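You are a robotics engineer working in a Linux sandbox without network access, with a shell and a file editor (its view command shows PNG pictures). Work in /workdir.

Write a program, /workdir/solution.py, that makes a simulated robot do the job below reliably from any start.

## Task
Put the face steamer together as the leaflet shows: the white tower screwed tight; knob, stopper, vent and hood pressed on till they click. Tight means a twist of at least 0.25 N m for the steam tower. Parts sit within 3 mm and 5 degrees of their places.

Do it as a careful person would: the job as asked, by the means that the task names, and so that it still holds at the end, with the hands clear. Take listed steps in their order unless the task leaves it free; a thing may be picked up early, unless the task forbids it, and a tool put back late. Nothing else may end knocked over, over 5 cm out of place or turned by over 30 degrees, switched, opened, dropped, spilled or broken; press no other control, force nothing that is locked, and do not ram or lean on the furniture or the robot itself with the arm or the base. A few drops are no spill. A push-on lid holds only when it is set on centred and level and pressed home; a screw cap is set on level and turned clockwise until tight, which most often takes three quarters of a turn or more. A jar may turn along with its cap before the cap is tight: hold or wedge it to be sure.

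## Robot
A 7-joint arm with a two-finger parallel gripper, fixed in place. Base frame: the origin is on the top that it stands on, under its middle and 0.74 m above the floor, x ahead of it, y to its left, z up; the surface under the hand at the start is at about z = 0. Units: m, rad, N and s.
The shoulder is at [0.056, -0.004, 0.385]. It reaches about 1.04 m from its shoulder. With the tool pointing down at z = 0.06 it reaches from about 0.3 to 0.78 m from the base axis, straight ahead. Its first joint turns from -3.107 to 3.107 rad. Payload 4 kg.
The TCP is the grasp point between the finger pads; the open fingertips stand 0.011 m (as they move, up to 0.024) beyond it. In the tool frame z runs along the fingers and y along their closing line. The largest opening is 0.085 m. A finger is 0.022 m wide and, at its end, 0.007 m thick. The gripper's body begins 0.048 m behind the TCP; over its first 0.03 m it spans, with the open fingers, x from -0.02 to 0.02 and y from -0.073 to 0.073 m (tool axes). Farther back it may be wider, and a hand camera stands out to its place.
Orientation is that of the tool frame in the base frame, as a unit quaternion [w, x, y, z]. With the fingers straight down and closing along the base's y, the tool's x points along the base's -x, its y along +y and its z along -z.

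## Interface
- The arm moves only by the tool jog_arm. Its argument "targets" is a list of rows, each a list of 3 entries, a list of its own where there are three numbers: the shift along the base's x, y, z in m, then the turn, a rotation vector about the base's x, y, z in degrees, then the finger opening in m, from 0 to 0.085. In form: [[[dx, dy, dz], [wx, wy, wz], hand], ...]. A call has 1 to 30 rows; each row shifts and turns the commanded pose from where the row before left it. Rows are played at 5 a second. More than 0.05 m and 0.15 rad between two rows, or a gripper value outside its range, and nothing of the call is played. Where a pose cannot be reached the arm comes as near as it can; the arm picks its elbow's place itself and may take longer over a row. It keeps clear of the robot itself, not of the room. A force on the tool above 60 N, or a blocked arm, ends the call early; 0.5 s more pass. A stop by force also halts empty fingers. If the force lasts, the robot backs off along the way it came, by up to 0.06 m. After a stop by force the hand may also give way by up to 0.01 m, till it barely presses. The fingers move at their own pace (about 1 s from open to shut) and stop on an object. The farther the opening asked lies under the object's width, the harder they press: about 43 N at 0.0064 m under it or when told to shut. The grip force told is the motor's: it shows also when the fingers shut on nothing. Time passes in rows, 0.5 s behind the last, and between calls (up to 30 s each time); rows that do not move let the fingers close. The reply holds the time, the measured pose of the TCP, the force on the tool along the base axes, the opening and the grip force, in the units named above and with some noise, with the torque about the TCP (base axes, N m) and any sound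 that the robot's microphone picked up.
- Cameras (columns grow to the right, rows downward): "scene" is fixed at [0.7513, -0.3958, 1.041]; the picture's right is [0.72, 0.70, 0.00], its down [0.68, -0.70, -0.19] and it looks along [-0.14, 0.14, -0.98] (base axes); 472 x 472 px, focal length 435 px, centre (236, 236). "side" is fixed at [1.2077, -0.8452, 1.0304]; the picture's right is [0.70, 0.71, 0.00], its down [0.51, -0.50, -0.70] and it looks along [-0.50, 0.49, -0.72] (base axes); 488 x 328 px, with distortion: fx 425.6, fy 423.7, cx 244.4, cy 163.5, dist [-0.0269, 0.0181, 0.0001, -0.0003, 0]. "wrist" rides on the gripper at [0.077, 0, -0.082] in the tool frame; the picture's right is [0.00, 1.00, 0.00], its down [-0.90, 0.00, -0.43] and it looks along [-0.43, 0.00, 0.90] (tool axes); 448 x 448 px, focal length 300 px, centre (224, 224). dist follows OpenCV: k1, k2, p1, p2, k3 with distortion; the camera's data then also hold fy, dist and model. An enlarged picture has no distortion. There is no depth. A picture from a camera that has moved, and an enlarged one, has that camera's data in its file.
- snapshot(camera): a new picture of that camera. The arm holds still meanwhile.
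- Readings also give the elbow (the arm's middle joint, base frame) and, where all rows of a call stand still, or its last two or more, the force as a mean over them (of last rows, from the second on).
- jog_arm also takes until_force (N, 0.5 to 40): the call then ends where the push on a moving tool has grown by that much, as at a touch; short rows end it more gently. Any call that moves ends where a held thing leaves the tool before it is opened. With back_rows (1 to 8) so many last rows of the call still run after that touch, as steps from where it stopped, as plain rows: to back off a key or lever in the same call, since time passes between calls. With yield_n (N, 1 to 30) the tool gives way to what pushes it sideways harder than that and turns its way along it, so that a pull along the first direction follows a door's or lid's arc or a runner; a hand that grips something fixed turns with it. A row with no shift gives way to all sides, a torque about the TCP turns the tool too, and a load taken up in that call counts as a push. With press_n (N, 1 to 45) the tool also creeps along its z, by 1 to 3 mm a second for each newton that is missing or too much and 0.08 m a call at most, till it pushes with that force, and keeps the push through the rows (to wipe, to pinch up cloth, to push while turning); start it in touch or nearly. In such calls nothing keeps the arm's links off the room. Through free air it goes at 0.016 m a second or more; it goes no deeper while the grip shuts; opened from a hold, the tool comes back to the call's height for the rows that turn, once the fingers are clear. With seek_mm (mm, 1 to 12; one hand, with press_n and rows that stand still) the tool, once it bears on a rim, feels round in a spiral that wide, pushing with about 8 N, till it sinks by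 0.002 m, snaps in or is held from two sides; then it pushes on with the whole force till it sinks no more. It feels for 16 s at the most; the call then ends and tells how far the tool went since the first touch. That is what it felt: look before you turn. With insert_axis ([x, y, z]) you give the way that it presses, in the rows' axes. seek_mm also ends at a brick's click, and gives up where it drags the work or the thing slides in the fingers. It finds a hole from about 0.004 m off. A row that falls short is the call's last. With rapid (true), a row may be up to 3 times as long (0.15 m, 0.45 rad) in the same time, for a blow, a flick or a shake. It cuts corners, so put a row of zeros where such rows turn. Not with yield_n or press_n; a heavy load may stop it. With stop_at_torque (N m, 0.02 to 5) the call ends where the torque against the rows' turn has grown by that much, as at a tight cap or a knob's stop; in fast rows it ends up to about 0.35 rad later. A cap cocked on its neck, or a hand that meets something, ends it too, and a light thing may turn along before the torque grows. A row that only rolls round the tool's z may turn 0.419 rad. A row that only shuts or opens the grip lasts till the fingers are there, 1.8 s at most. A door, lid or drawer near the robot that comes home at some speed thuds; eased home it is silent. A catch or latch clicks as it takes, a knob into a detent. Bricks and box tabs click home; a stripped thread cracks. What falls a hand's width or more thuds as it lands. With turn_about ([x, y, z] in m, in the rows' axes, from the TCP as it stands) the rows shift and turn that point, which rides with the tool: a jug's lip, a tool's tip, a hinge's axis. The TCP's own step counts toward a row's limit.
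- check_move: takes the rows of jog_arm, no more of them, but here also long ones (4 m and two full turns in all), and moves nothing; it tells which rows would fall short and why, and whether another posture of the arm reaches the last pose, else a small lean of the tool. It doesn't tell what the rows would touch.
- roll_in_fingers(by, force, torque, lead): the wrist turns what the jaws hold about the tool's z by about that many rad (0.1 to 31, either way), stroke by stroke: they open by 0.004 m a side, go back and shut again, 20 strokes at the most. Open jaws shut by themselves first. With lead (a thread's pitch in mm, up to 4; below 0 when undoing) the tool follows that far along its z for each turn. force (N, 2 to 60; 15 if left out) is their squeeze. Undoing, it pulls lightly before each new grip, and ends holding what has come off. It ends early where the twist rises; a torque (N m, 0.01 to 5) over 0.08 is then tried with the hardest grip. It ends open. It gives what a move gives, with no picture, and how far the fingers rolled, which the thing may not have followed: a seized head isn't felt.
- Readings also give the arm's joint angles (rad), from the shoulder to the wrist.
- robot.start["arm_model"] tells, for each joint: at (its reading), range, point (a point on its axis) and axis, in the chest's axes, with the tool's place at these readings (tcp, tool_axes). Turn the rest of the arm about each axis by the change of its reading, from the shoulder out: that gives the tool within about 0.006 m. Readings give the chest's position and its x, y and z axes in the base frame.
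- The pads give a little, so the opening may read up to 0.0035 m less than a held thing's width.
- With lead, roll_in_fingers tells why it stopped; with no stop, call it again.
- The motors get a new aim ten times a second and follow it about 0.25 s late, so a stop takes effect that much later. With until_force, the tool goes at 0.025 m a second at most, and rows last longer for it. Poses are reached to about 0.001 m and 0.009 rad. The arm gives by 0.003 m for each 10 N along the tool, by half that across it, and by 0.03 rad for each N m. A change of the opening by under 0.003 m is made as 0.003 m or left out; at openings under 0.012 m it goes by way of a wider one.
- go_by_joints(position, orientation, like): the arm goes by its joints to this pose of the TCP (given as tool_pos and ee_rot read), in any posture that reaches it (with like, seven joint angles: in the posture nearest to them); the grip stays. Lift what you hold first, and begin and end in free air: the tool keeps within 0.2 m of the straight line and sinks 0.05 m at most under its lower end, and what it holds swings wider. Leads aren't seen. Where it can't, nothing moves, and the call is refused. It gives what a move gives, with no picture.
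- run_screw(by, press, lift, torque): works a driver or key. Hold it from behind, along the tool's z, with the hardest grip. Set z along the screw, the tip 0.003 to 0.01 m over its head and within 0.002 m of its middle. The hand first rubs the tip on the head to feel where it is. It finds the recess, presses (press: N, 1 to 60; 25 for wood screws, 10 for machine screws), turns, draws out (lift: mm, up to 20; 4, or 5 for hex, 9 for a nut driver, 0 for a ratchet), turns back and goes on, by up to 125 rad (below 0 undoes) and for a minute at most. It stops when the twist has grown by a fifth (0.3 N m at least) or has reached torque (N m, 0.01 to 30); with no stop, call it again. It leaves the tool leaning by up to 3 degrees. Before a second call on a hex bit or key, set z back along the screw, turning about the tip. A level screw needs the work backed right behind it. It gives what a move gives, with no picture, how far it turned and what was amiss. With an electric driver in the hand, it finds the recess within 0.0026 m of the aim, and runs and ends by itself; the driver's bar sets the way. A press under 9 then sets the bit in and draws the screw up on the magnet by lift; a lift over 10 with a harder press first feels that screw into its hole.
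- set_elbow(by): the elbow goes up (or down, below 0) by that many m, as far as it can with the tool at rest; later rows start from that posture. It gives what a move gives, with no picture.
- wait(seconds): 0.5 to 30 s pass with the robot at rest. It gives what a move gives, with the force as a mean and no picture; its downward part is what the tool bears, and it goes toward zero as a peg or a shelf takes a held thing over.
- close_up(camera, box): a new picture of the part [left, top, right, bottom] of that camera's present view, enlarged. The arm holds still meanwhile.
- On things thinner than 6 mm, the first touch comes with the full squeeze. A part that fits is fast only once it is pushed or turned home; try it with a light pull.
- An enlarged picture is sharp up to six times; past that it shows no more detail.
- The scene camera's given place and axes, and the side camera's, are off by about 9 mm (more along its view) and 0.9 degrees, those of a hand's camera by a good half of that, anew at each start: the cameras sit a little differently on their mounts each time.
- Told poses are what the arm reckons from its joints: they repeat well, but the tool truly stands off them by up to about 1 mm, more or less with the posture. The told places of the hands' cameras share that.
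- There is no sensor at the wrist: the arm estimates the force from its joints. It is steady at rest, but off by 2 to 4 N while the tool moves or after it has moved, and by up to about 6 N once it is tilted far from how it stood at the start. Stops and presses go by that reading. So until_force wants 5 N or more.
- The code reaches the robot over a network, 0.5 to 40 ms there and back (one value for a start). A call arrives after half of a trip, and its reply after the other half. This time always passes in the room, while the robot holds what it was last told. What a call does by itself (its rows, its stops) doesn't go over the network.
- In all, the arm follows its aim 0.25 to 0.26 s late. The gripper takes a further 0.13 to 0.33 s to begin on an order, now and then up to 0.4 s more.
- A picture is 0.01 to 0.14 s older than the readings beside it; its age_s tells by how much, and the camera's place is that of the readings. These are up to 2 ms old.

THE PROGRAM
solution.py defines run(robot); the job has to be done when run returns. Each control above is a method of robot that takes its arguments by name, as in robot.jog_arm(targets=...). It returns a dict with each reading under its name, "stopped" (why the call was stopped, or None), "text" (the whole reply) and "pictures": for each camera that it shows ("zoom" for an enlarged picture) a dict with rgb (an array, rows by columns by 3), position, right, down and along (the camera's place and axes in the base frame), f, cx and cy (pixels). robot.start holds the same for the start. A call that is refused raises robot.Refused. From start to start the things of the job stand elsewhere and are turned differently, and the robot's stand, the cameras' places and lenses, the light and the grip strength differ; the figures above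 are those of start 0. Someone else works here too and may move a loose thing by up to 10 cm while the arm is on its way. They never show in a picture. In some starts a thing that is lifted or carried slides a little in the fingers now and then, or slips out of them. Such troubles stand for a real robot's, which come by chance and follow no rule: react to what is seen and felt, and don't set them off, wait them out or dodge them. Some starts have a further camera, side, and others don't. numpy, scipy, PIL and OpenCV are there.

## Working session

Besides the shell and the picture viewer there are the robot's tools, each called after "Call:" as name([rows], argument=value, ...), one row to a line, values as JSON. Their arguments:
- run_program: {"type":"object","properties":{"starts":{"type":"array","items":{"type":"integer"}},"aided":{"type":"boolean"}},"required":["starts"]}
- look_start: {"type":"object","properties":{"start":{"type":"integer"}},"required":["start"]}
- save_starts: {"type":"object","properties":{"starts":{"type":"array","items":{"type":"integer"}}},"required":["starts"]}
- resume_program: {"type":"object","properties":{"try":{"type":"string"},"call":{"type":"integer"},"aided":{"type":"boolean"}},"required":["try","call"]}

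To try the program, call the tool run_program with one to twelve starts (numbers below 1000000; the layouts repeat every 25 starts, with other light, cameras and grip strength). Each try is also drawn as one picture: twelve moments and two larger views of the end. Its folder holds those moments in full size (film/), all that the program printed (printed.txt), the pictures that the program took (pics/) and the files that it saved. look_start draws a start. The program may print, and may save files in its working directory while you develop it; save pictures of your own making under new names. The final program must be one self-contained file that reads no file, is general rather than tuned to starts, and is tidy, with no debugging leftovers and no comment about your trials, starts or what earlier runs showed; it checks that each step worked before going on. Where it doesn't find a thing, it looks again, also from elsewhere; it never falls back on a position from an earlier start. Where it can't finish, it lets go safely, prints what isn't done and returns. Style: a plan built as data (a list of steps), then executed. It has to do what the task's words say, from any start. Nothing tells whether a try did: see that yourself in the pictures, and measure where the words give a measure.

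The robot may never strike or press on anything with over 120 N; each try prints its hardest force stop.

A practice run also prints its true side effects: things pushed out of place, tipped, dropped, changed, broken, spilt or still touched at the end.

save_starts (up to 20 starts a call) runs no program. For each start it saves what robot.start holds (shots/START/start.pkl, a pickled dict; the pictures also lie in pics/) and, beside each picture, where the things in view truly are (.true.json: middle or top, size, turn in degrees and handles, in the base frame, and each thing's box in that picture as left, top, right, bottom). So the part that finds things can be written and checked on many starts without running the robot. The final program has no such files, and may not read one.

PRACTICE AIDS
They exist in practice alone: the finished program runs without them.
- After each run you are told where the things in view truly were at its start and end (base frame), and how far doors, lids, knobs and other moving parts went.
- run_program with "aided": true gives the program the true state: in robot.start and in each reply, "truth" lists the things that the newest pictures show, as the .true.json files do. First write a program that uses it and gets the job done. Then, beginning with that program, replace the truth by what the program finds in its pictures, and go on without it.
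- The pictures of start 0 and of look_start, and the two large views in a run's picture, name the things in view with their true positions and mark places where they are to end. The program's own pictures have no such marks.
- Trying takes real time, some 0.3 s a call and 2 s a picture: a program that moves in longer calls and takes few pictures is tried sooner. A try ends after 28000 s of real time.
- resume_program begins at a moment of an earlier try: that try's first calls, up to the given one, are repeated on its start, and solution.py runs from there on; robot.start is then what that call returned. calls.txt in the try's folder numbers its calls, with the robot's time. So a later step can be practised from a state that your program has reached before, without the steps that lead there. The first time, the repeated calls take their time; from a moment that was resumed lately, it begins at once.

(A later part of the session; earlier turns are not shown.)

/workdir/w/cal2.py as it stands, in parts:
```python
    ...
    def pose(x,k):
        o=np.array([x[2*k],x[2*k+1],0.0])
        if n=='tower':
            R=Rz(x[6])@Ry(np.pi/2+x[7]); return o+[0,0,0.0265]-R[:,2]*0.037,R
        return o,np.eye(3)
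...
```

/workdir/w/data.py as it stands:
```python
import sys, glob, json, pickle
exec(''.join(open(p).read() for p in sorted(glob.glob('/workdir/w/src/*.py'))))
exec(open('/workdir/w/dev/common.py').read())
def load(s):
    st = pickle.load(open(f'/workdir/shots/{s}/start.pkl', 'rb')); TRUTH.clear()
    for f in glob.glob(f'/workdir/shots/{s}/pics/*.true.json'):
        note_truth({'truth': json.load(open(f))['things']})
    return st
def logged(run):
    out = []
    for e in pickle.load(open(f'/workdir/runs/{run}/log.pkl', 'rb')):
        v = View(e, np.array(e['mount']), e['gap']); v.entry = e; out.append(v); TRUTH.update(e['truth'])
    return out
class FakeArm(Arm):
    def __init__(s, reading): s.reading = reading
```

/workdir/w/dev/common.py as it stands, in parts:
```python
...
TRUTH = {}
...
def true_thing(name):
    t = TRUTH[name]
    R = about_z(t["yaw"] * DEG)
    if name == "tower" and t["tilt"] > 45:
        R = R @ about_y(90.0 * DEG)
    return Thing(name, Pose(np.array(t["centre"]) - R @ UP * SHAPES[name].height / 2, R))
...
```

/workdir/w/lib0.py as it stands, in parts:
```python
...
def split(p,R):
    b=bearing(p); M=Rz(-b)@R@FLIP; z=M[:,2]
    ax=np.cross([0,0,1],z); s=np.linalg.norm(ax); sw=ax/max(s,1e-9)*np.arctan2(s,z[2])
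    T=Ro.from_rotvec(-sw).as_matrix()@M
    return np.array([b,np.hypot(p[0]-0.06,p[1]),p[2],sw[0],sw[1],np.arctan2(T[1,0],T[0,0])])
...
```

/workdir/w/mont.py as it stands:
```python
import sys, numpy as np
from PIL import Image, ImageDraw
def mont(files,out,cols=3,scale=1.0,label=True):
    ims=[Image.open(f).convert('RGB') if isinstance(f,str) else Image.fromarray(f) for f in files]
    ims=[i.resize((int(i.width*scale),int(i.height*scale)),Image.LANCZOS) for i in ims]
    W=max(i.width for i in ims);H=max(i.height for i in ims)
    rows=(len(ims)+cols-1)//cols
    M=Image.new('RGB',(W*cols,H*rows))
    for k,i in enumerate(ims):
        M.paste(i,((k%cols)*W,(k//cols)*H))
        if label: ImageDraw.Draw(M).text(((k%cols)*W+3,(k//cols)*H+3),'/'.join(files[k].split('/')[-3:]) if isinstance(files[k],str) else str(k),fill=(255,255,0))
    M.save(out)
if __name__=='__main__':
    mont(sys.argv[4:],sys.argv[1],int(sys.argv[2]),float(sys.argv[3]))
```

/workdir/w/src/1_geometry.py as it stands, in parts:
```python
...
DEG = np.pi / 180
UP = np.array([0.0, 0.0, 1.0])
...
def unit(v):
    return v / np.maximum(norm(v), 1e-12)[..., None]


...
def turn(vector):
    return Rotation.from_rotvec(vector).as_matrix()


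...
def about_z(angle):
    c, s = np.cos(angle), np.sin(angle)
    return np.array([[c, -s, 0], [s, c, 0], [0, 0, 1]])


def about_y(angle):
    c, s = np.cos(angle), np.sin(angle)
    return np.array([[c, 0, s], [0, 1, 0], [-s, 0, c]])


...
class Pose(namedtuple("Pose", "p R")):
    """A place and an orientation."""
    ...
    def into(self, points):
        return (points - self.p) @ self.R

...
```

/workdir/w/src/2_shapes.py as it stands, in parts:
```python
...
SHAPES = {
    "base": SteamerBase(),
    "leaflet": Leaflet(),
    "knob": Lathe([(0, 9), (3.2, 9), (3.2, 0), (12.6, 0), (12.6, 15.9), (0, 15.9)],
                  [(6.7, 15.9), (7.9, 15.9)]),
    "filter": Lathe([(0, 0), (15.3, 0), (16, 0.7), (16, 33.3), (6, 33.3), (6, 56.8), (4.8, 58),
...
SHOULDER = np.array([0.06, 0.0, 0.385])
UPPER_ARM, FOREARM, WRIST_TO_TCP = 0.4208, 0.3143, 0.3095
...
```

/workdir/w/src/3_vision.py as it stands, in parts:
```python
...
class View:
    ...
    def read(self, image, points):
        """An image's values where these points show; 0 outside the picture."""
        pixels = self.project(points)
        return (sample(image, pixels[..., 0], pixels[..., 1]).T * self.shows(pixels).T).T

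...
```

View /tmp/m.png

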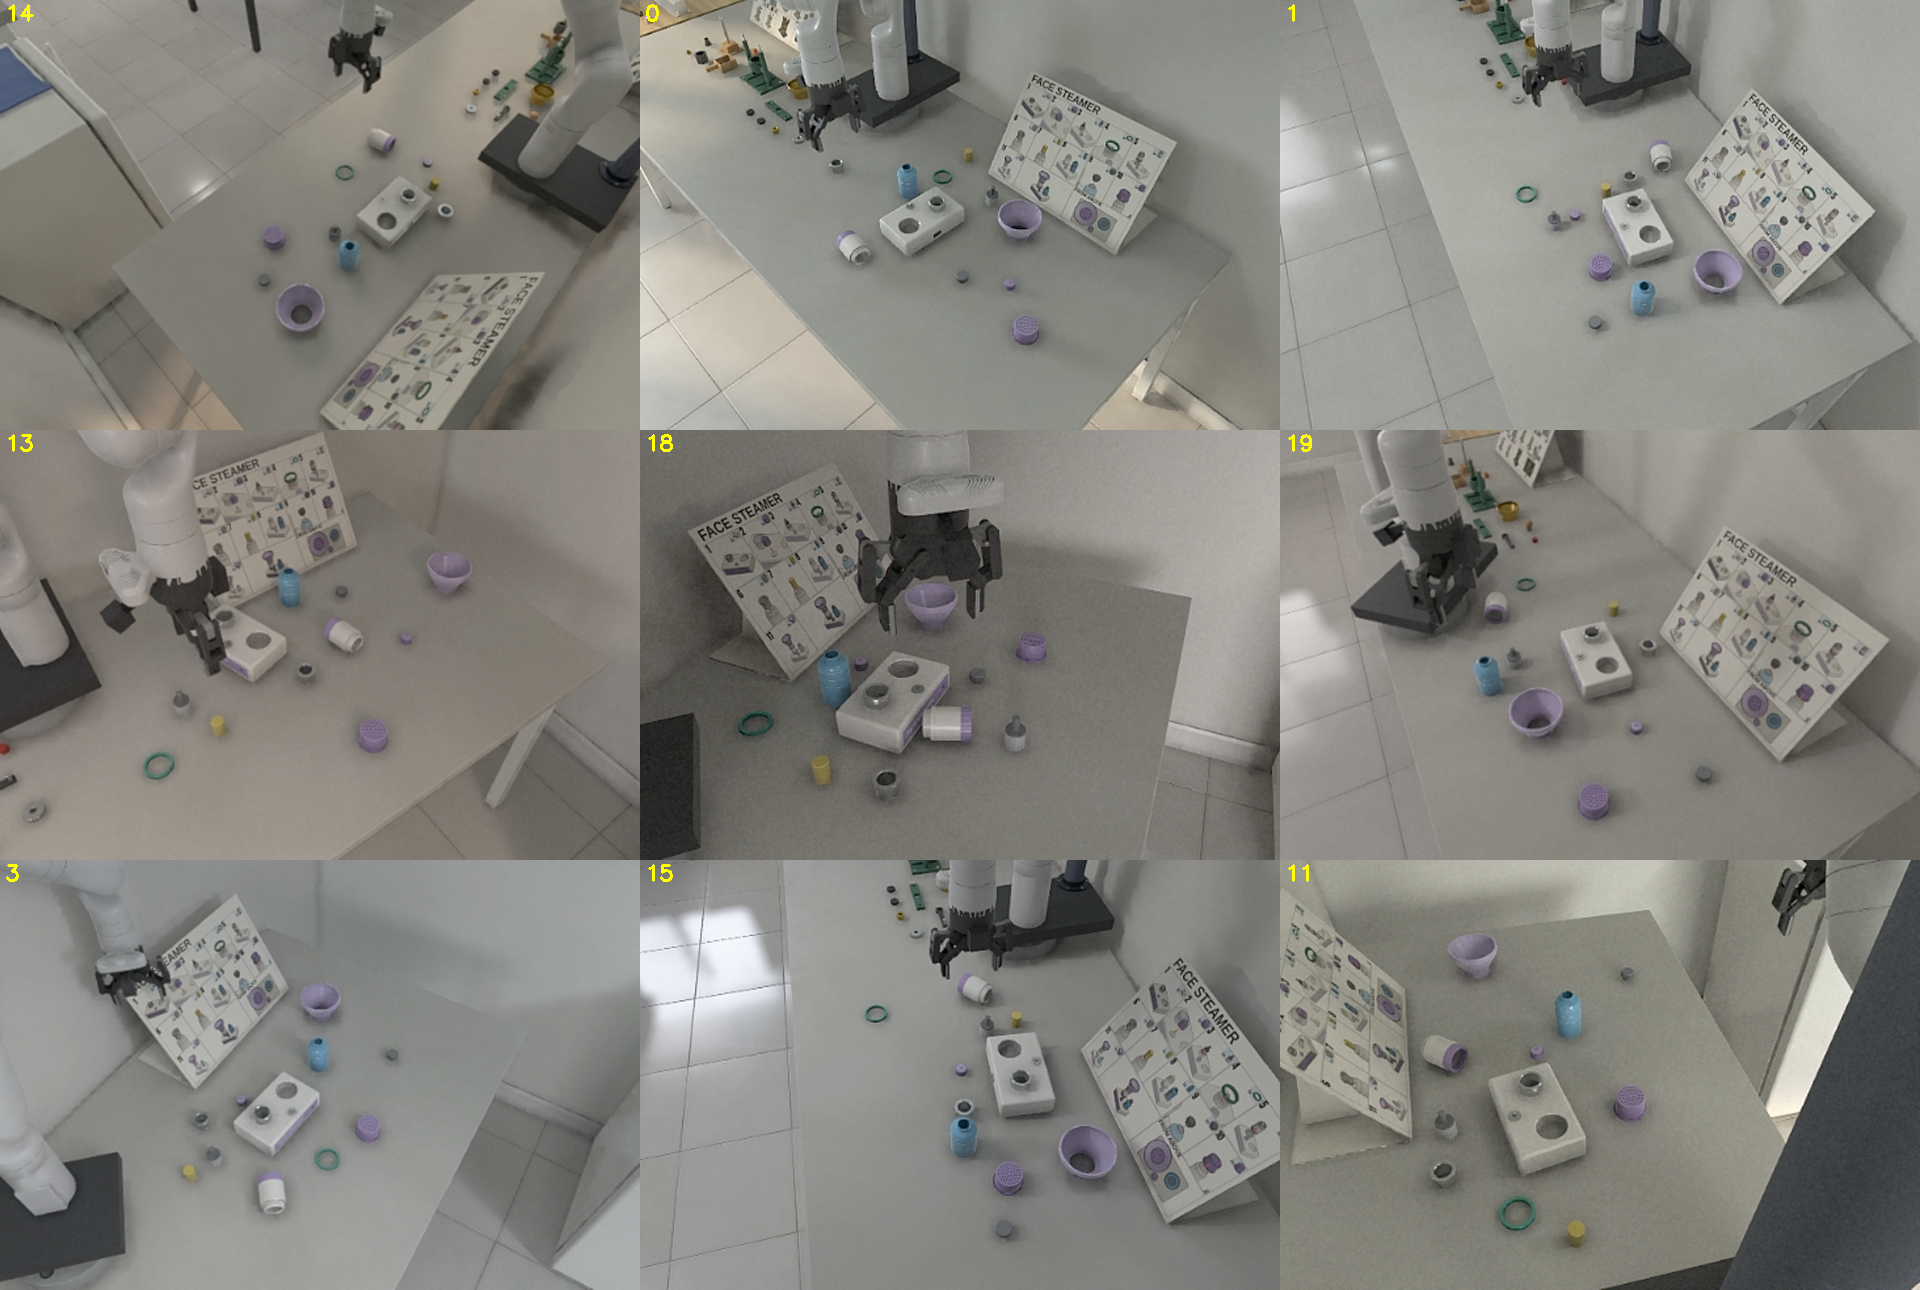

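```bash
cd /workdir; for r in 006 007 008 009 010 011 012 013 014; do echo $r $(ls runs/${r}_start8/pics | wc -l) $(head -c 150 runs/${r}_start8/printed.txt | tr '\n' ' '); done; ls w; grep -l -i "lamp\|x8" w/*.py w/dev/*.py
```

```text
006 18 mount [ 3. -0.3 -9. 2. -6.1 -12.3] base [532.1 110.8 0. ] -134.7764467479711 [array([0.81, 0.89]), array([0.78, 0.86]), array([0.81, 0.88])
007 24 mount [ 2.7 -0.6 -8.9 1.1 -4.8 -13.5] base [532.3 110.7 -0. ] -134.71607664463303 [array([0.8 , 0.89]), array([0.75, 0.87]), array([0.8 , 0.88]
008 24 mount [ 2.8 -0.4 -8.9 1.7 -5.2 -13. ] base [532.2 110.7 0. ] -134.73599398719327 [array([0.8 , 0.89]), array([0.76, 0.87]), array([0.8 , 0.88]
009 6 Traceback (most recent call last): File "<frozen runpy>", line 203, in _run_module_as_main File "<frozen runpy>", line 88, in _run_code File "/o
010 6 none 75 none 60 none 85
011 8 t12.6 p[288.8 263.1 452. ] F[2.5, -2.3, -3.0] M[-0.37, -0.46, -0.13] gap0.0851 0.1 it found no way there; nothing moved it found no way there; noth
012 0 time_s: 46.6 tool_pos: [0.5035, 0.1327, 0.0836] ee_rot: [0.006, 0.991, 0.132, -0.029] contact_force: [-6.5, -2.8, 29.6] mean force: [-5.43, -2.57, 26.
013 44 mount [ 3.3 -0.5 -9. 1.3 -7.3 -7.2] base [532.2 110.8 0. ] -135.0823475299835 [array([0.8 , 0.89]), array([0.81, 0.88]), array([0.77, 0.87]), arra
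014 18 seal [593.5 430.9 0. ] [0.054, 0.054, 0.008] 0 closed t14.7 p[593. 430.5 23.2] F[2.2, -1.5, -0.6] M[0.19, 0.31, -0.01] gap0.0484 0.0 lifted t15.
a.png
b.png
build.py
cal0.py
cal1.py
cal2.py
data.py
dev
ed.py
holds.pkl
lamp.py
lib0.py
mont.py
rep.py
say.sh
slides.py
src
t.py
t1.py
t2.py
t3.py
t4.py
vis0.py
x8.pkl
x8b.pkl
yaw
w/cal0.py
w/cal1.py
w/cal2.pyls: cannot access 'runs/012_start8/pics': No such file or directory
```

```bash
cd /workdir; cat w/lamp.py; ls runs/011_start8/pics runs/010_start8/pics; python3 w/mont.py /tmp/m.png 4 1 runs/011_start8/pics/*.png; cat runs/011_start8/printed.txt | cut -c1-300; tail -40 runs/011_start8/solution.py
```

```text
import pickle,numpy as np,json,glob
from scipy.optimize import least_squares
P={2:((0,0),[(0,185),(60,180),(120,155),(170,118),(210,68),(232,10)],[(94,267),(272,114)]),
4:((613,0),[(812,0),(860,22),(930,41),(1010,47),(1100,36),(1178,8)],[(926,191),(1150,161)]),
16:((1226,0),[(1335,0),(1400,38),(1480,55),(1560,61),(1650,48),(1720,22),(1755,0)],[(1511,153),(1735,135)]),
19:((0,613),[(0,758),(60,780),(130,788),(200,776),(270,748),(330,695),(380,617)],[(271,758),(445,757)])}
D=[]
for s,(o,pts,cs) in P.items():
    c=pickle.load(open(f'shots/{s}/start.pkl','rb'))['pictures']['scene']
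    def rays(p):
        p=(np.array(p,float)-o)/1.3
        return ((p[:,:1]-c['cx'])/c['f'])*c['right']+((p[:,1:]-c['cy'])/c['f'])*c['down']+c['along']
    e=np.array(c['position']); r=rays(cs); q=e+r*(-e[2]/r[:,2:])
    x=(q[1]-q[0]); print(s,'width',np.linalg.norm(x)); x/=np.linalg.norm(x); y=np.cross([0,0,1],x); R=np.c_[x,y,[0,0,1]]
    org=q.mean(0)+y*0.0965
    D.append(((e-org)@R,rays(pts)@R)); print(' cam',D[-1][0].round(2),'robot',((np.array([0.06,0,0])-org)@R).round(2))
def f(v): return np.concatenate([np.linalg.norm((e+r*((v[2]-e[2])/r[:,2:]))[:,:2]-v[:2],axis=1)-v[3] for e,r in D])
o=least_squares(f,[-0.3,-0.2,0.85,0.15]); print(o.x,np.round(o.fun*1000))
runs/010_start8/pics:
000_scene.json
000_scene.png
000_side.json
000_side.png
000_wrist.json
000_wrist.png

runs/011_start8/pics:
000_scene.json
000_scene.png
000_side.json
000_side.png
000_wrist.json
000_wrist.png
006_wrist.json
006_wrist.png
 t12.6 p[288.8 263.1 452. ] F[2.5, -2.3, -3.0] M[-0.37, -0.46, -0.13] gap0.0851 0.1  
it found no way there; nothing moved
it found no way there; nothing moved
it found no way there; nothing moved
it found no way there; nothing moved
    def __getattr__(s, k):
        v = getattr(s.r, k)
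        if k in ("start", "Refused"): return v
        def f(**a):
            r = v(**a); s.n += 1; note_truth(r)
            rows = a.get('targets'); d = np.round(np.sum([x[0] for x in rows], 0) * 1000, 1) if rows else ''
            o = {x: y for x, y in a.items() if x not in ('targets', 'like', 'box')}
            extra = [x[:110] for x in r['text'].split('\n') if not x.startswith(STD)] if k not in ('snapshot', 'close_up') else ''
            with open('trace.txt', 'a') as fh:
                fh.write(f"{s.n} {k} {len(rows) if rows else ''} {d} {round(rows[-1][2],4) if rows else ''} {o or ''} | t{r.get('time_s')} p{np.round(np.array(r.get('tool_pos',0))*1000,1)} F{r.get('contact_force')} M{r.get('wrist_torque')} g{r.get('finger_gap')} {r.get('grip_force')} q{np.round(r.get('joint angles',0),2)} {extra}\n")
            return r
        return f
def look(self, *a, **k):
    v = _look(self, *a, **k)
    LOG.append(dict(n=self.robot.n, rgb=v.rgb, f=v.f, cx=v.middle[0] + .5, cy=v.middle[1] + .5, position=v.told.p, right=v.told.R[:, 0], down=v.told.R[:, 1], along=v.told.R[:, 2], gap=v.gap, mount=v.mount.copy(), truth=dict(TRUTH)))
    return v
Arm.look = look
def overlay(view, things, others=()):
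    S = 2
    im = cv2.resize(view.rgb, None, fx=S, fy=S, interpolation=cv2.INTER_CUBIC)
    for t in things:
        pts, _, _ = view.edges(t, list(others), 300)
        for u, v in view.project(pts):
            cv2.circle(im, (int((u + .5) * S * 16 - 8), int((v + .5) * S * 16 - 8)), 14, (255, 0, 0), -1, cv2.LINE_AA, 4)
    return im
def save_overlay(name, view, things, others=()):
    cv2.imwrite(name + ".jpg", overlay(view, things, others)[..., ::-1], [1, 88])

def run(robot):
    robot = Spy(robot); arm = Arm(robot); cell = Cell(arm)
    try:
        arm.move(blend(arm.aim, Pose(np.array([0.48, 0.05, 0.27]), arm.aim.R)))
        a = to_polar(arm.aim); a[5] = -abs(a[5]) if a[5] < 0 else a[5] - 2 * np.pi
        arm.move(sweep(a, to_polar(Pose(np.array([0.25, 0.4, 0.3]), tool_axes(1.1)))))
        for p, w in (([0.289, 0.263, 0.452], [0.58, 1.413, -0.223]), ([0.281, 0.209, 0.385], [0.153, 1.261, -0.775]), ([0.274, 0.198, 0.312], [0.138, 1.07, -0.653]), ([0.358, 0.135, 0.365], [-0.14, 1.137, -1.029]), ([0.209, 0.103, 0.348], [0.454, 1.175, -0.83])):
            try: arm.jump(Pose(np.array(p), turn(w)))
            except Exception as e: print(e); continue
            show(arm); arm.look()
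    finally:
        pickle.dump(LOG, open('log.pkl', 'wb'))
```

View /tmp/m.png

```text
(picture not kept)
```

```bash
cd /workdir; cat > /tmp/l.py <<'E'
exec(open('/workdir/w/data.py').read())
load(8); L=true_thing('leaflet'); print(TRUTH['leaflet'])
L=Pose(np.r_[L.pose.p[:2],0],L.pose.R)
c=json.load(open('runs/011_start8/pics/006_wrist.json')); print(c)
e=L.into(np.array(c['position']))
def ray(u,v): return ((u-c['cx'])/c['f']*np.array(c['right'])+(v-c['cy'])/c['f']*np.array(c['down'])+np.array(c['along']))@L.R
print('eye',e)
for nm,(u,v) in dict(plate=(202,205),plate2=(436,127),armend=(251,318)).items():
    r=ray(u,v)
    for y in ((0.105,0.13,0.16) if nm!='armend' else (0,-0.05,-0.1,-0.15,-0.2,-0.25)):
        print(nm,y,np.round(e+r*(y-e[1])/r[1],3))
im=cv2.imread('runs/011_start8/pics/006_wrist.png'); cv2.imwrite('/tmp/m.png',cv2.resize(im,None,fx=2.5,fy=2.5,interpolation=cv2.INTER_CUBIC))
# contacts in leaflet frame
def chain(q,st):
    am=st['arm_model']; return am
st=load(14); print(st['arm_model'])
print(pickle.load(open('runs/032_start14/end.pkl','rb')).get('leaflet'))
E
python3 /tmp/l.py; python3 w/lamp.py
```

```text
{'name': 'steamer leaflet', 'centre': [0.576, -0.251, 0.133], 'size': [0.42, 0.193, 0.265], 'yaw': -131.0, 'tilt': 0, 'foot_top_z': [0.0, 0.265], 'box': [62, 2, 224, 177]}
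{'position': [0.2308, 0.3181, 0.3739], 'right': [0.4779, 0.8432, 0.2465], 'down': [-0.5181, 0.0439, 0.8542], 'along': [0.7094, -0.5359, 0.4578], 'f': 299.5, 'cx': 224.0, 'cy': 224.0, 'age_s': 0.036}
eye [-0.20303365 -0.63388894  0.3739    ]
plate 0.105 [-0.212  0.105  0.681]
plate 0.13 [-0.212  0.13   0.691]
plate 0.16 [-0.212  0.16   0.704]
plate2 0.105 [-0.897  0.105  0.67 ]
plate2 0.13 [-0.92  0.13  0.68]
plate2 0.16 [-0.949  0.16   0.692]
armend 0 [-0.246  0.     1.017]
armend -0.05 [-0.243 -0.05   0.966]
armend -0.1 [-0.239 -0.1    0.915]
armend -0.15 [-0.236 -0.15   0.865]
armend -0.2 [-0.233 -0.2    0.814]
armend -0.25 [-0.229 -0.25   0.763]
{'at': [-1.04929, 0.61348, 0.06388, 1.49487, -0.04259, 1.03481, -2.01795], 'range': [[-3.05433, 3.05433], [-2.19911, 2.19911], [-3.05433, 3.05433], [0.03491, 2.53073], [-3.05433, 3.05433], [-2.04204, 2.04204], [-3.05433, 3.05433]], 'point': [[0.06, 0.0, -0.1283], [0.0553, -0.0027, 0.0], [0.1102, -0.1109, 0.1721], [0.1762, -0.213, 0.3438], [0.2594, -0.3717, 0.2371], [0.299, -0.4537, 0.183], [0.2991, -0.4536, 0.0156]], 'axis': [[0.0, 0.0, 1.0], [0.8671, 0.4982, 0.0], [-0.2868, 0.4992, -0.8176], [0.8913, 0.452, -0.0367], [-0.372, 0.775, 0.5108], [0.9015, 0.4328, -0.0001], [0.0002, -0.0001, 1.0]], 'slides': [False, False, False, False, False, False, False], 'tcp': [0.2991, -0.4536, -0.1265], 'tool_axes': [[-1.0, -0.0004, 0.0002], [-0.0004, 1.0, 0.0001], [-0.0002, 0.0001, -1.0]]}
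{'name': 'steamer leaflet', 'centre': [0.666, 0.082, 0.133], 'size': [0.42, 0.193, 0.265], 'yaw': 0.0, 'tilt': 0, 'foot_top_z': [0.0, 0.265]}
2 width 0.4140911539165121
 cam [-0.27 -0.68  1.35] robot [-0.56 -0.16  0.  ]
4 width 0.4266735720202119
 cam [-0.29 -0.58  1.13] robot [-0.6  -0.11  0.  ]
16 width 0.4276116010431718
 cam [-0.21 -0.55  1.07] robot [-0.58 -0.14  0.  ]
19 width 0.4256556657137768
 cam [-0.14 -0.47  1.11] robot [-0.55 -0.56  0.  ]
[-0.19719445 -0.30754279  0.87943568  0.12025378] [-18.  -8.   2.  13.  26.  39.  15.   7.  -2. -10. -15. -15.   6.  10.
  11.  14.  16.  18.  18.   4.  -7. -18. -27. -30. -30. -21.]
```

View /tmp/m.png

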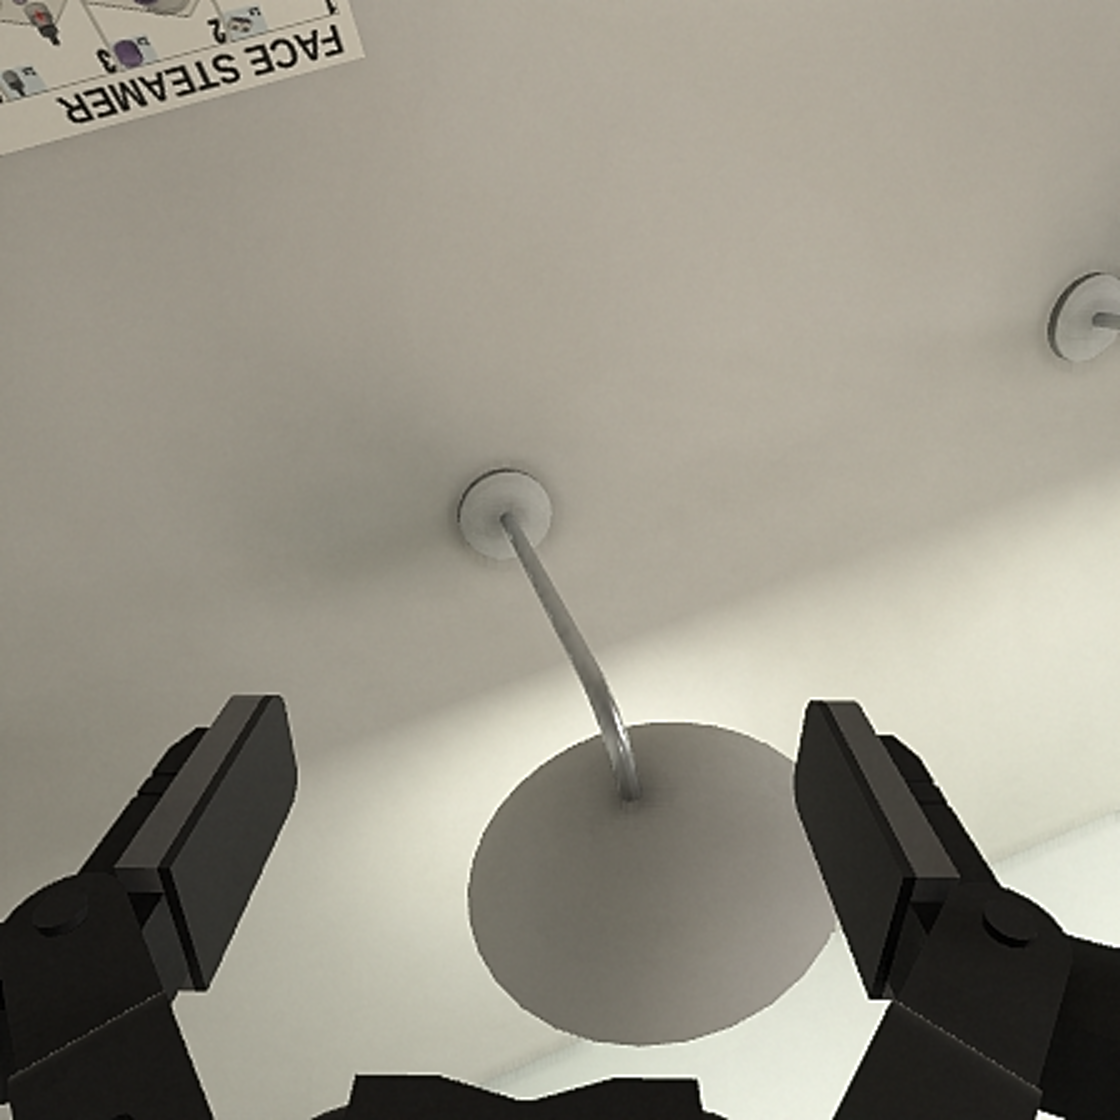

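```bash
cd /workdir; cat > /tmp/l.py <<'E'
exec(open('/workdir/w/data.py').read())
import os
leaf={}
for s in range(20):
    load(s); T=dict(TRUTH)
    for d in sorted(glob.glob(f'runs/0[23]*_start{s}')):
        if os.path.exists(d+'/end.pkl'):
            for k,v in pickle.load(open(d+'/end.pkl','rb')).items(): T.setdefault(k,v)
    if 'leaflet' not in T: print(s,'none'); continue
    t=T['leaflet']; L=Pose(np.r_[t['centre'][:2],0],about_z(t['yaw']*DEG)); leaf[s]=tuple(L)
    other={v['name']:np.round(L.into(np.array(v['centre']))[:2],2).tolist() for k,v in T.items() if k not in SHAPES}
    print(s,'yaw',t['yaw'],'shoulder',np.round(L.into(SHOULDER)[:2],2),'base',np.round(L.into(np.array(T['base']['centre']))[:2],2),list(other.items())[:3])
pickle.dump(leaf,open('w/leaf.pkl','wb'))
E
python3 /tmp/l.py
```

```text
0 none
1 yaw 0.0 shoulder [-0.58 -0.11] base [-0.11 -0.29] [('fineness ring', [-0.71, -0.38]), ('flanged bush', [-0.79, -0.41]), ('red spindle cap', [-0.72, -0.22])]
2 yaw 46.0 shoulder [-0.57 -0.14] base [-0.19 -0.25] [('fineness ring', [-0.68, -0.37]), ('flanged bush', [-0.76, -0.4]), ('mill crank', [-0.73, -0.28])]
3 yaw -45.0 shoulder [-0.6  -0.07] base [-0.17 -0.32] [('red spindle cap', [-0.72, -0.22]), ('fineness ring', [-0.71, -0.38]), ('mill crank', [-0.76, -0.3])]
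4 yaw 0.0 shoulder [-0.61 -0.11] base [-0.23 -0.32] [('fineness ring', [-0.74, -0.38]), ('flanged bush', [-0.82, -0.41]), ('mill crank', [-0.79, -0.3])]
5 yaw 0.0 shoulder [-0.53 -0.56] base [-0.27 -0.27] [('mill crank', [-0.76, -0.3]), ('brass hopper', [-0.91, -0.24]), ('fineness ring', [-0.71, -0.38])]
6 yaw -1.0 shoulder [-0.58 -0.11] base [-0.02 -0.42] [('fineness ring', [-0.7, -0.39]), ('red spindle cap', [-0.72, -0.23]), ('mill crank', [-0.75, -0.3])]
7 yaw 6.0 shoulder [-0.67 -0.52] base [-0.07 -0.42] [('fineness ring', [-0.67, -0.29]), ('mill crank', [-0.71, -0.2]), ('red spindle cap', [-0.66, -0.13])]
8 yaw -131.0 shoulder [ 0.15 -0.55] base [-0.24 -0.27] [('fineness ring', [-0.76, -0.3]), ('flanged bush', [-0.84, -0.33]), ('mill crank', [-0.81, -0.22])]
9 yaw -1.0 shoulder [-0.54 -0.59] base [-0.22 -0.26] [('mill crank', [-0.72, -0.28]), ('red spindle cap', [-0.68, -0.2]), ('fineness ring', [-0.66, -0.36])]
10 yaw 0.0 shoulder [-0.58 -0.11] base [-0.32 -0.17] [('fineness ring', [-0.71, -0.38]), ('flanged bush', [-0.79, -0.41]), ('mill crank', [-0.76, -0.3])]
11 yaw 2.0 shoulder [-0.64 -0.52] base [-0.23 -0.3 ] [('red spindle cap', [-0.72, -0.18]), ('mill crank', [-0.76, -0.25]), ('fineness ring', [-0.71, -0.34])]
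12 yaw -135.0 shoulder [ 0.31 -0.52] base [-0.13 -0.32] [('fineness ring', [-0.66, -0.38]), ('red spindle cap', [-0.67, -0.22]), ('mill crank', [-0.71, -0.3])]
13 yaw 4.0 shoulder [-0.58 -0.06] base [-0.24 -0.22] [('fineness ring', [-0.72, -0.32]), ('flanged bush', [-0.81, -0.35]), ('mill crank', [-0.77, -0.23])]
14 yaw 0.0 shoulder [-0.61 -0.08] base [-0.27 -0.28] [('fineness ring', [-0.78, -0.35]), ('red spindle cap', [-0.8, -0.19]), ('mill crank', [-0.83, -0.27])]
15 none
16 yaw 0.0 shoulder [-0.58 -0.11] base [-0.18 -0.22] []
17 none
18 none
19 none
```

```bash
cd /workdir; cat > w/swivel.py <<'E'
exec(open('/workdir/w/data.py').read())
def about_x(a): return turn(np.array([a,0,0]))
def fk(q):
    R=about_z(q[0])@about_y(q[1]); E=SHOULDER+R[:,2]*UPPER_ARM
    R=R@about_z(-q[2])@about_y(q[3]); W=E+R[:,2]*FOREARM
    R=R@about_z(-q[4])@about_y(q[5])@about_z(-q[6])@about_z(np.pi)
    return E,W,Pose(W+R[:,2]*WRIST_TO_TCP,R)
def swivel(q):
    E,W,_=fk(q); a=unit(W-SHOULDER); up=unit(UP-a*a[2]); left=np.cross(up,a)
    return np.arctan2((E-SHOULDER)@left,(E-SHOULDER)@up)
def trace(run):
    out=[]
    for l in open(f'/workdir/runs/{run}/trace.txt'):
        m=re.search(r' q\[([^\]]*)\]',l)
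        if m: out.append((int(l.split()[0]),l.split()[1],np.array(m.group(1).split(),float),l))
    return out
if __name__=='__main__':
    for s in (5,16,8):
        st=load(s); q=st['joint angles']; E,W,T=fk(q); print(np.round(E,3),st['elbow'],np.round(T.p,3),st['tool_pos'],np.round(T.R[:,0],2),swivel(q)/DEG)
    for run in ('032_start14','032_start9'):
        prev=None;k=0
        for n,c,q,l in trace(run):
            if prev is not None and np.abs(q-prev).max()>0.15 and k<32:
                k+=1; print(n,c,l.split()[2],'dq',np.round(q-prev,2),'sw %.0f -> %.0f'%(swivel(prev)/DEG,swivel(q)/DEG), 'q7 %.2f'%q[6])
            prev=q
        print()
E
python3 w/swivel.py
```

```text
[ 0.236 -0.177  0.724] [0.225, -0.181, 0.7268] [0.474 0.02  0.356] [0.4595, 0.0213, 0.3634] [-1.  0. -0.] -44.8059186588012
[ 0.274 -0.267  0.63 ] [0.262, -0.2718, 0.6351] [ 0.441 -0.001  0.34 ] [0.4252, -0.0043, 0.3498] [-1.  0.  0.] -73.50737107566313
[0.275 0.089 0.736] [0.282, 0.083, 0.733] [ 0.533 -0.046  0.307] [0.5415, -0.0454, 0.3014] [-1. -0. -0.] 25.827934918000697
6 jog_arm 13 dq [-0.23  0.04 -0.41 -0.01  0.31  0.03  1.29] sw -0 -> -16 q7 -1.01
8 jog_arm 13 dq [-0.2   0.11 -0.4   0.    0.31  0.09  1.3 ] sw -16 -> -33 q7 0.29
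9 set_elbow {'by': dq [ 0.3  -0.14  0.58  0.01 -0.45 -0.12  0.34] sw -33 -> -9 q7 0.63
11 jog_arm 13 dq [-0.22  0.07 -0.39 -0.01  0.29  0.06  1.31] sw -9 -> -24 q7 1.94
12 set_elbow {'by': dq [ 0.16 -0.06  0.29  0.01 -0.21 -0.05  0.17] sw -24 -> -12 q7 2.11
15 jog_arm 12 dq [ 0.18 -0.08  0.33  0.18 -0.25 -0.14 -1.09] sw -12 -> -0 q7 1.02
16 jog_arm 12 dq [ 0.26 -0.03  0.39  0.18 -0.3  -0.1  -1.11] sw -0 -> 12 q7 -0.09
17 jog_arm 12 dq [ 0.23  0.04  0.36  0.18 -0.31 -0.04 -1.07] sw 12 -> 24 q7 -1.16
18 set_elbow {'by': dq [-0.15 -0.05 -0.24 -0.01  0.18 -0.06 -0.18] sw 24 -> 16 q7 -1.34
19 jog_arm 5 dq [ 0.08  0.01  0.13  0.06 -0.12 -0.02 -0.34] sw 16 -> 20 q7 -1.68
21 jog_arm 12 dq [-0.25 -0.01 -0.34 -0.09  0.29 -0.02  0.86] sw 20 -> 9 q7 -0.82
23 jog_arm 12 dq [-0.19 -0.12 -0.34  0.28  0.31 -0.43  0.79] sw 9 -> -1 q7 -0.03
25 jog_arm 6 dq [ 0.01  0.26  0.01 -0.58 -0.02  0.72  0.01] sw -1 -> -1 q7 -0.02
27 jog_arm 12 dq [-0.17 -0.12 -0.31  0.28  0.27 -0.28  0.82] sw -1 -> -11 q7 0.80
29 jog_arm 12 dq [-0.24  0.04 -0.32  0.08  0.31  0.03  0.84] sw -11 -> -22 q7 1.64
30 set_elbow {'by': dq [ 0.2  -0.07  0.28  0.   -0.27 -0.07  0.25] sw -22 -> -12 q7 1.89
33 jog_arm 12 dq [ 0.39  0.17  0.33 -0.52 -0.3   0.16 -0.93] sw -12 -> -2 q7 0.96
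41 jog_arm 12 dq [-0.29  0.08  0.3  -0.08 -0.27  0.15 -0.57] sw -1 -> 11 q7 0.33
50 jog_arm 12 dq [ 0.48 -0.47 -0.12  0.82  0.16 -0.38 -0.08] sw 14 -> 4 q7 0.13
55 jog_arm 11 dq [-0.16  0.55  0.01 -1.12 -0.07  0.57 -0.01] sw 4 -> 10 q7 0.12
61 jog_arm 12 dq [-0.48 -0.24  0.14  0.62 -0.12 -0.35  0.16] sw 10 -> 13 q7 0.28
66 jog_arm 12 dq [ 0.49  0.23 -0.14 -0.52  0.08  0.07 -0.14] sw 13 -> 10 q7 0.14
67 jog_arm 6 dq [ 0.21  0.12 -0.02 -0.26  0.01  0.07 -0.02] sw 10 -> 10 q7 0.12
71 jog_arm 12 dq [-0.1  -0.11  0.    0.29 -0.01 -0.15  0.05] sw 10 -> 9 q7 0.17
81 jog_arm 12 dq [-0.56 -0.31 -0.03  0.88 -0.11 -0.45  0.23] sw 9 -> 5 q7 0.41
82 jog_arm 3 dq [-0.15 -0.03 -0.04  0.16 -0.03 -0.1   0.04] sw 5 -> 4 q7 0.45
84 jog_arm 6 dq [-0.13  0.25 -0.18  0.01 -0.02 -0.28  0.01] sw 4 -> -2 q7 0.46
93 jog_arm 11 dq [ 0.69 -0.13  0.26 -0.49  0.12  0.66 -0.13] sw -2 -> 7 q7 0.32
118 jog_arm 7 dq [ 0.1   0.21  0.04 -0.54  0.01  0.33 -0.15] sw 7 -> 10 q7 0.16
130 jog_arm 10 dq [-0.04 -0.46  0.    0.72  0.04 -0.27  0.09] sw 10 -> 6 q7 0.26
157 jog_arm 8 dq [-0.25  0.23  0.07 -0.53 -0.04  0.32 -0.01] sw 5 -> 10 q7 0.28
159 jog_arm 6 dq [-0.03  0.13 -0.04  0.01 -0.03 -0.15  0.03] sw 10 -> 9 q7 0.31

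5 jog_arm 13 dq [ 0.22 -0.03  0.39  0.02 -0.3  -0.03 -1.31] sw -14 -> 1 q7 0.79
8 jog_arm 13 dq [ 0.24  0.01  0.4   0.02 -0.29  0.02 -1.31] sw 1 -> 16 q7 -0.52
10 jog_arm 13 dq [ 0.19  0.09  0.38  0.01 -0.28  0.1  -1.32] sw 16 -> 33 q7 -1.84
11 set_elbow {'by': dq [-0.17 -0.08 -0.33 -0.01  0.25 -0.09 -0.18] sw 33 -> 18 q7 -2.02
14 jog_arm 7 dq [ 0.24 -0.08 -0.14  0.41  0.04 -0.36  0.08] sw 18 -> 12 q7 -1.94
16 jog_arm 12 dq [-0.21  0.02 -0.3  -0.09  0.28  0.02  0.88] sw 12 -> 1 q7 -1.06
18 jog_arm 12 dq [ 0.1  -0.15  0.08  0.59  0.46 -0.88  0.64] sw 1 -> 3 q7 -0.42
21 jog_arm 8 dq [-0.23  0.34 -0.39 -0.93 -0.21  1.23  0.26] sw 3 -> -12 q7 -0.16
23 jog_arm 12 dq [-0.17 -0.1  -0.29  0.32  0.29 -0.26  0.81] sw -12 -> -21 q7 0.65
24 set_elbow {'by': dq [ 0.19 -0.07  0.31  0.01 -0.29 -0.07  0.25] sw -21 -> -9 q7 0.90
26 jog_arm 12 dq [-0.22  0.03 -0.32  0.07  0.3   0.02  0.87] sw -9 -> -21 q7 1.77
27 set_elbow {'by': dq [ 0.19 -0.06  0.3   0.01 -0.28 -0.07  0.25] sw -21 -> -9 q7 2.02
30 jog_arm 12 dq [-0.03  0.12  0.36 -0.35 -0.35 -0.03 -0.72] sw -9 -> 4 q7 1.30
31 jog_arm 12 dq [-0.2   0.27  0.3  -0.51 -0.4   0.04 -0.92] sw 4 -> 19 q7 0.38
38 jog_arm 12 dq [ 0.44 -0.49 -0.01  0.9   0.19  0.01  0.04] sw 21 -> 13 q7 0.32
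39 jog_arm 8 dq [ 0.26 -0.23 -0.02  0.47  0.18  0.04 -0.12] sw 13 -> 8 q7 0.20
46 jog_arm 12 dq [-0.52  0.44  0.1  -0.92 -0.22  0.34  0.08] sw 8 -> 20 q7 0.28
54 jog_arm 6 dq [-0.07  0.12 -0.01 -0.25 -0.09 -0.13 -0.01] sw 21 -> 23 q7 0.26
58 jog_arm 12 dq [ 0.27 -0.52  0.05  1.02  0.17 -0.26  0.07] sw 23 -> 13 q7 0.33
61 jog_arm 11 dq [ 0.09  0.52 -0.14 -1.05 -0.02  0.52 -0.15] sw 13 -> 18 q7 0.18
65 jog_arm 12 dq [ 0.55 -0.39 -0.11  0.9   0.11 -0.54  0.04] sw 18 -> 9 q7 0.22
68 jog_arm 12 dq [-0.59  0.59  0.1  -1.07 -0.14  0.5  -0.08] sw 9 -> 20 q7 0.14
69 jog_arm 3 dq [-0.14  0.16  0.   -0.35 -0.02  0.18 -0.06] sw 20 -> 21 q7 0.08
80 jog_arm 12 dq [ 0.33 -0.62 -0.05  1.22  0.03 -0.59  0.25] sw 20 -> 12 q7 0.33
110 jog_arm 6 dq [-0.21  0.1   0.05 -0.24 -0.04  0.15 -0.04] sw 11 -> 15 q7 0.25
121 jog_arm 9 dq [ 0.21 -0.35 -0.04  0.45  0.11 -0.13  0.04] sw 15 -> 9 q7 0.31
148 jog_arm 8 dq [-0.34  0.19  0.13 -0.37 -0.11  0.24 -0.1 ] sw 9 -> 17 q7 0.24
159 jog_arm 11 dq [ 0.42 -0.29 -0.07  0.34  0.14 -0.07  0.02] sw 15 -> 9 q7 0.28
182 jog_arm 12 dq [ 0.24 -0.03  0.36  0.   -0.33  0.17 -0.89] sw 8 -> 21 q7 -0.55
184 set_elbow {'by': dq [-0.18 -0.05 -0.27 -0.01  0.28 -0.08 -0.26] sw 22 -> 11 q7 -0.90
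187 jog_arm 12 dq [-0.19 -0.09 -0.27 -0.02  0.43  0.06  0.8 ] sw 10 -> -0 q7 -0.07
192 jog_arm 12 dq [ 0.2  -0.08  0.3   0.   -0.39  0.13 -0.83] sw -1 -> 10 q7 -0.83
```

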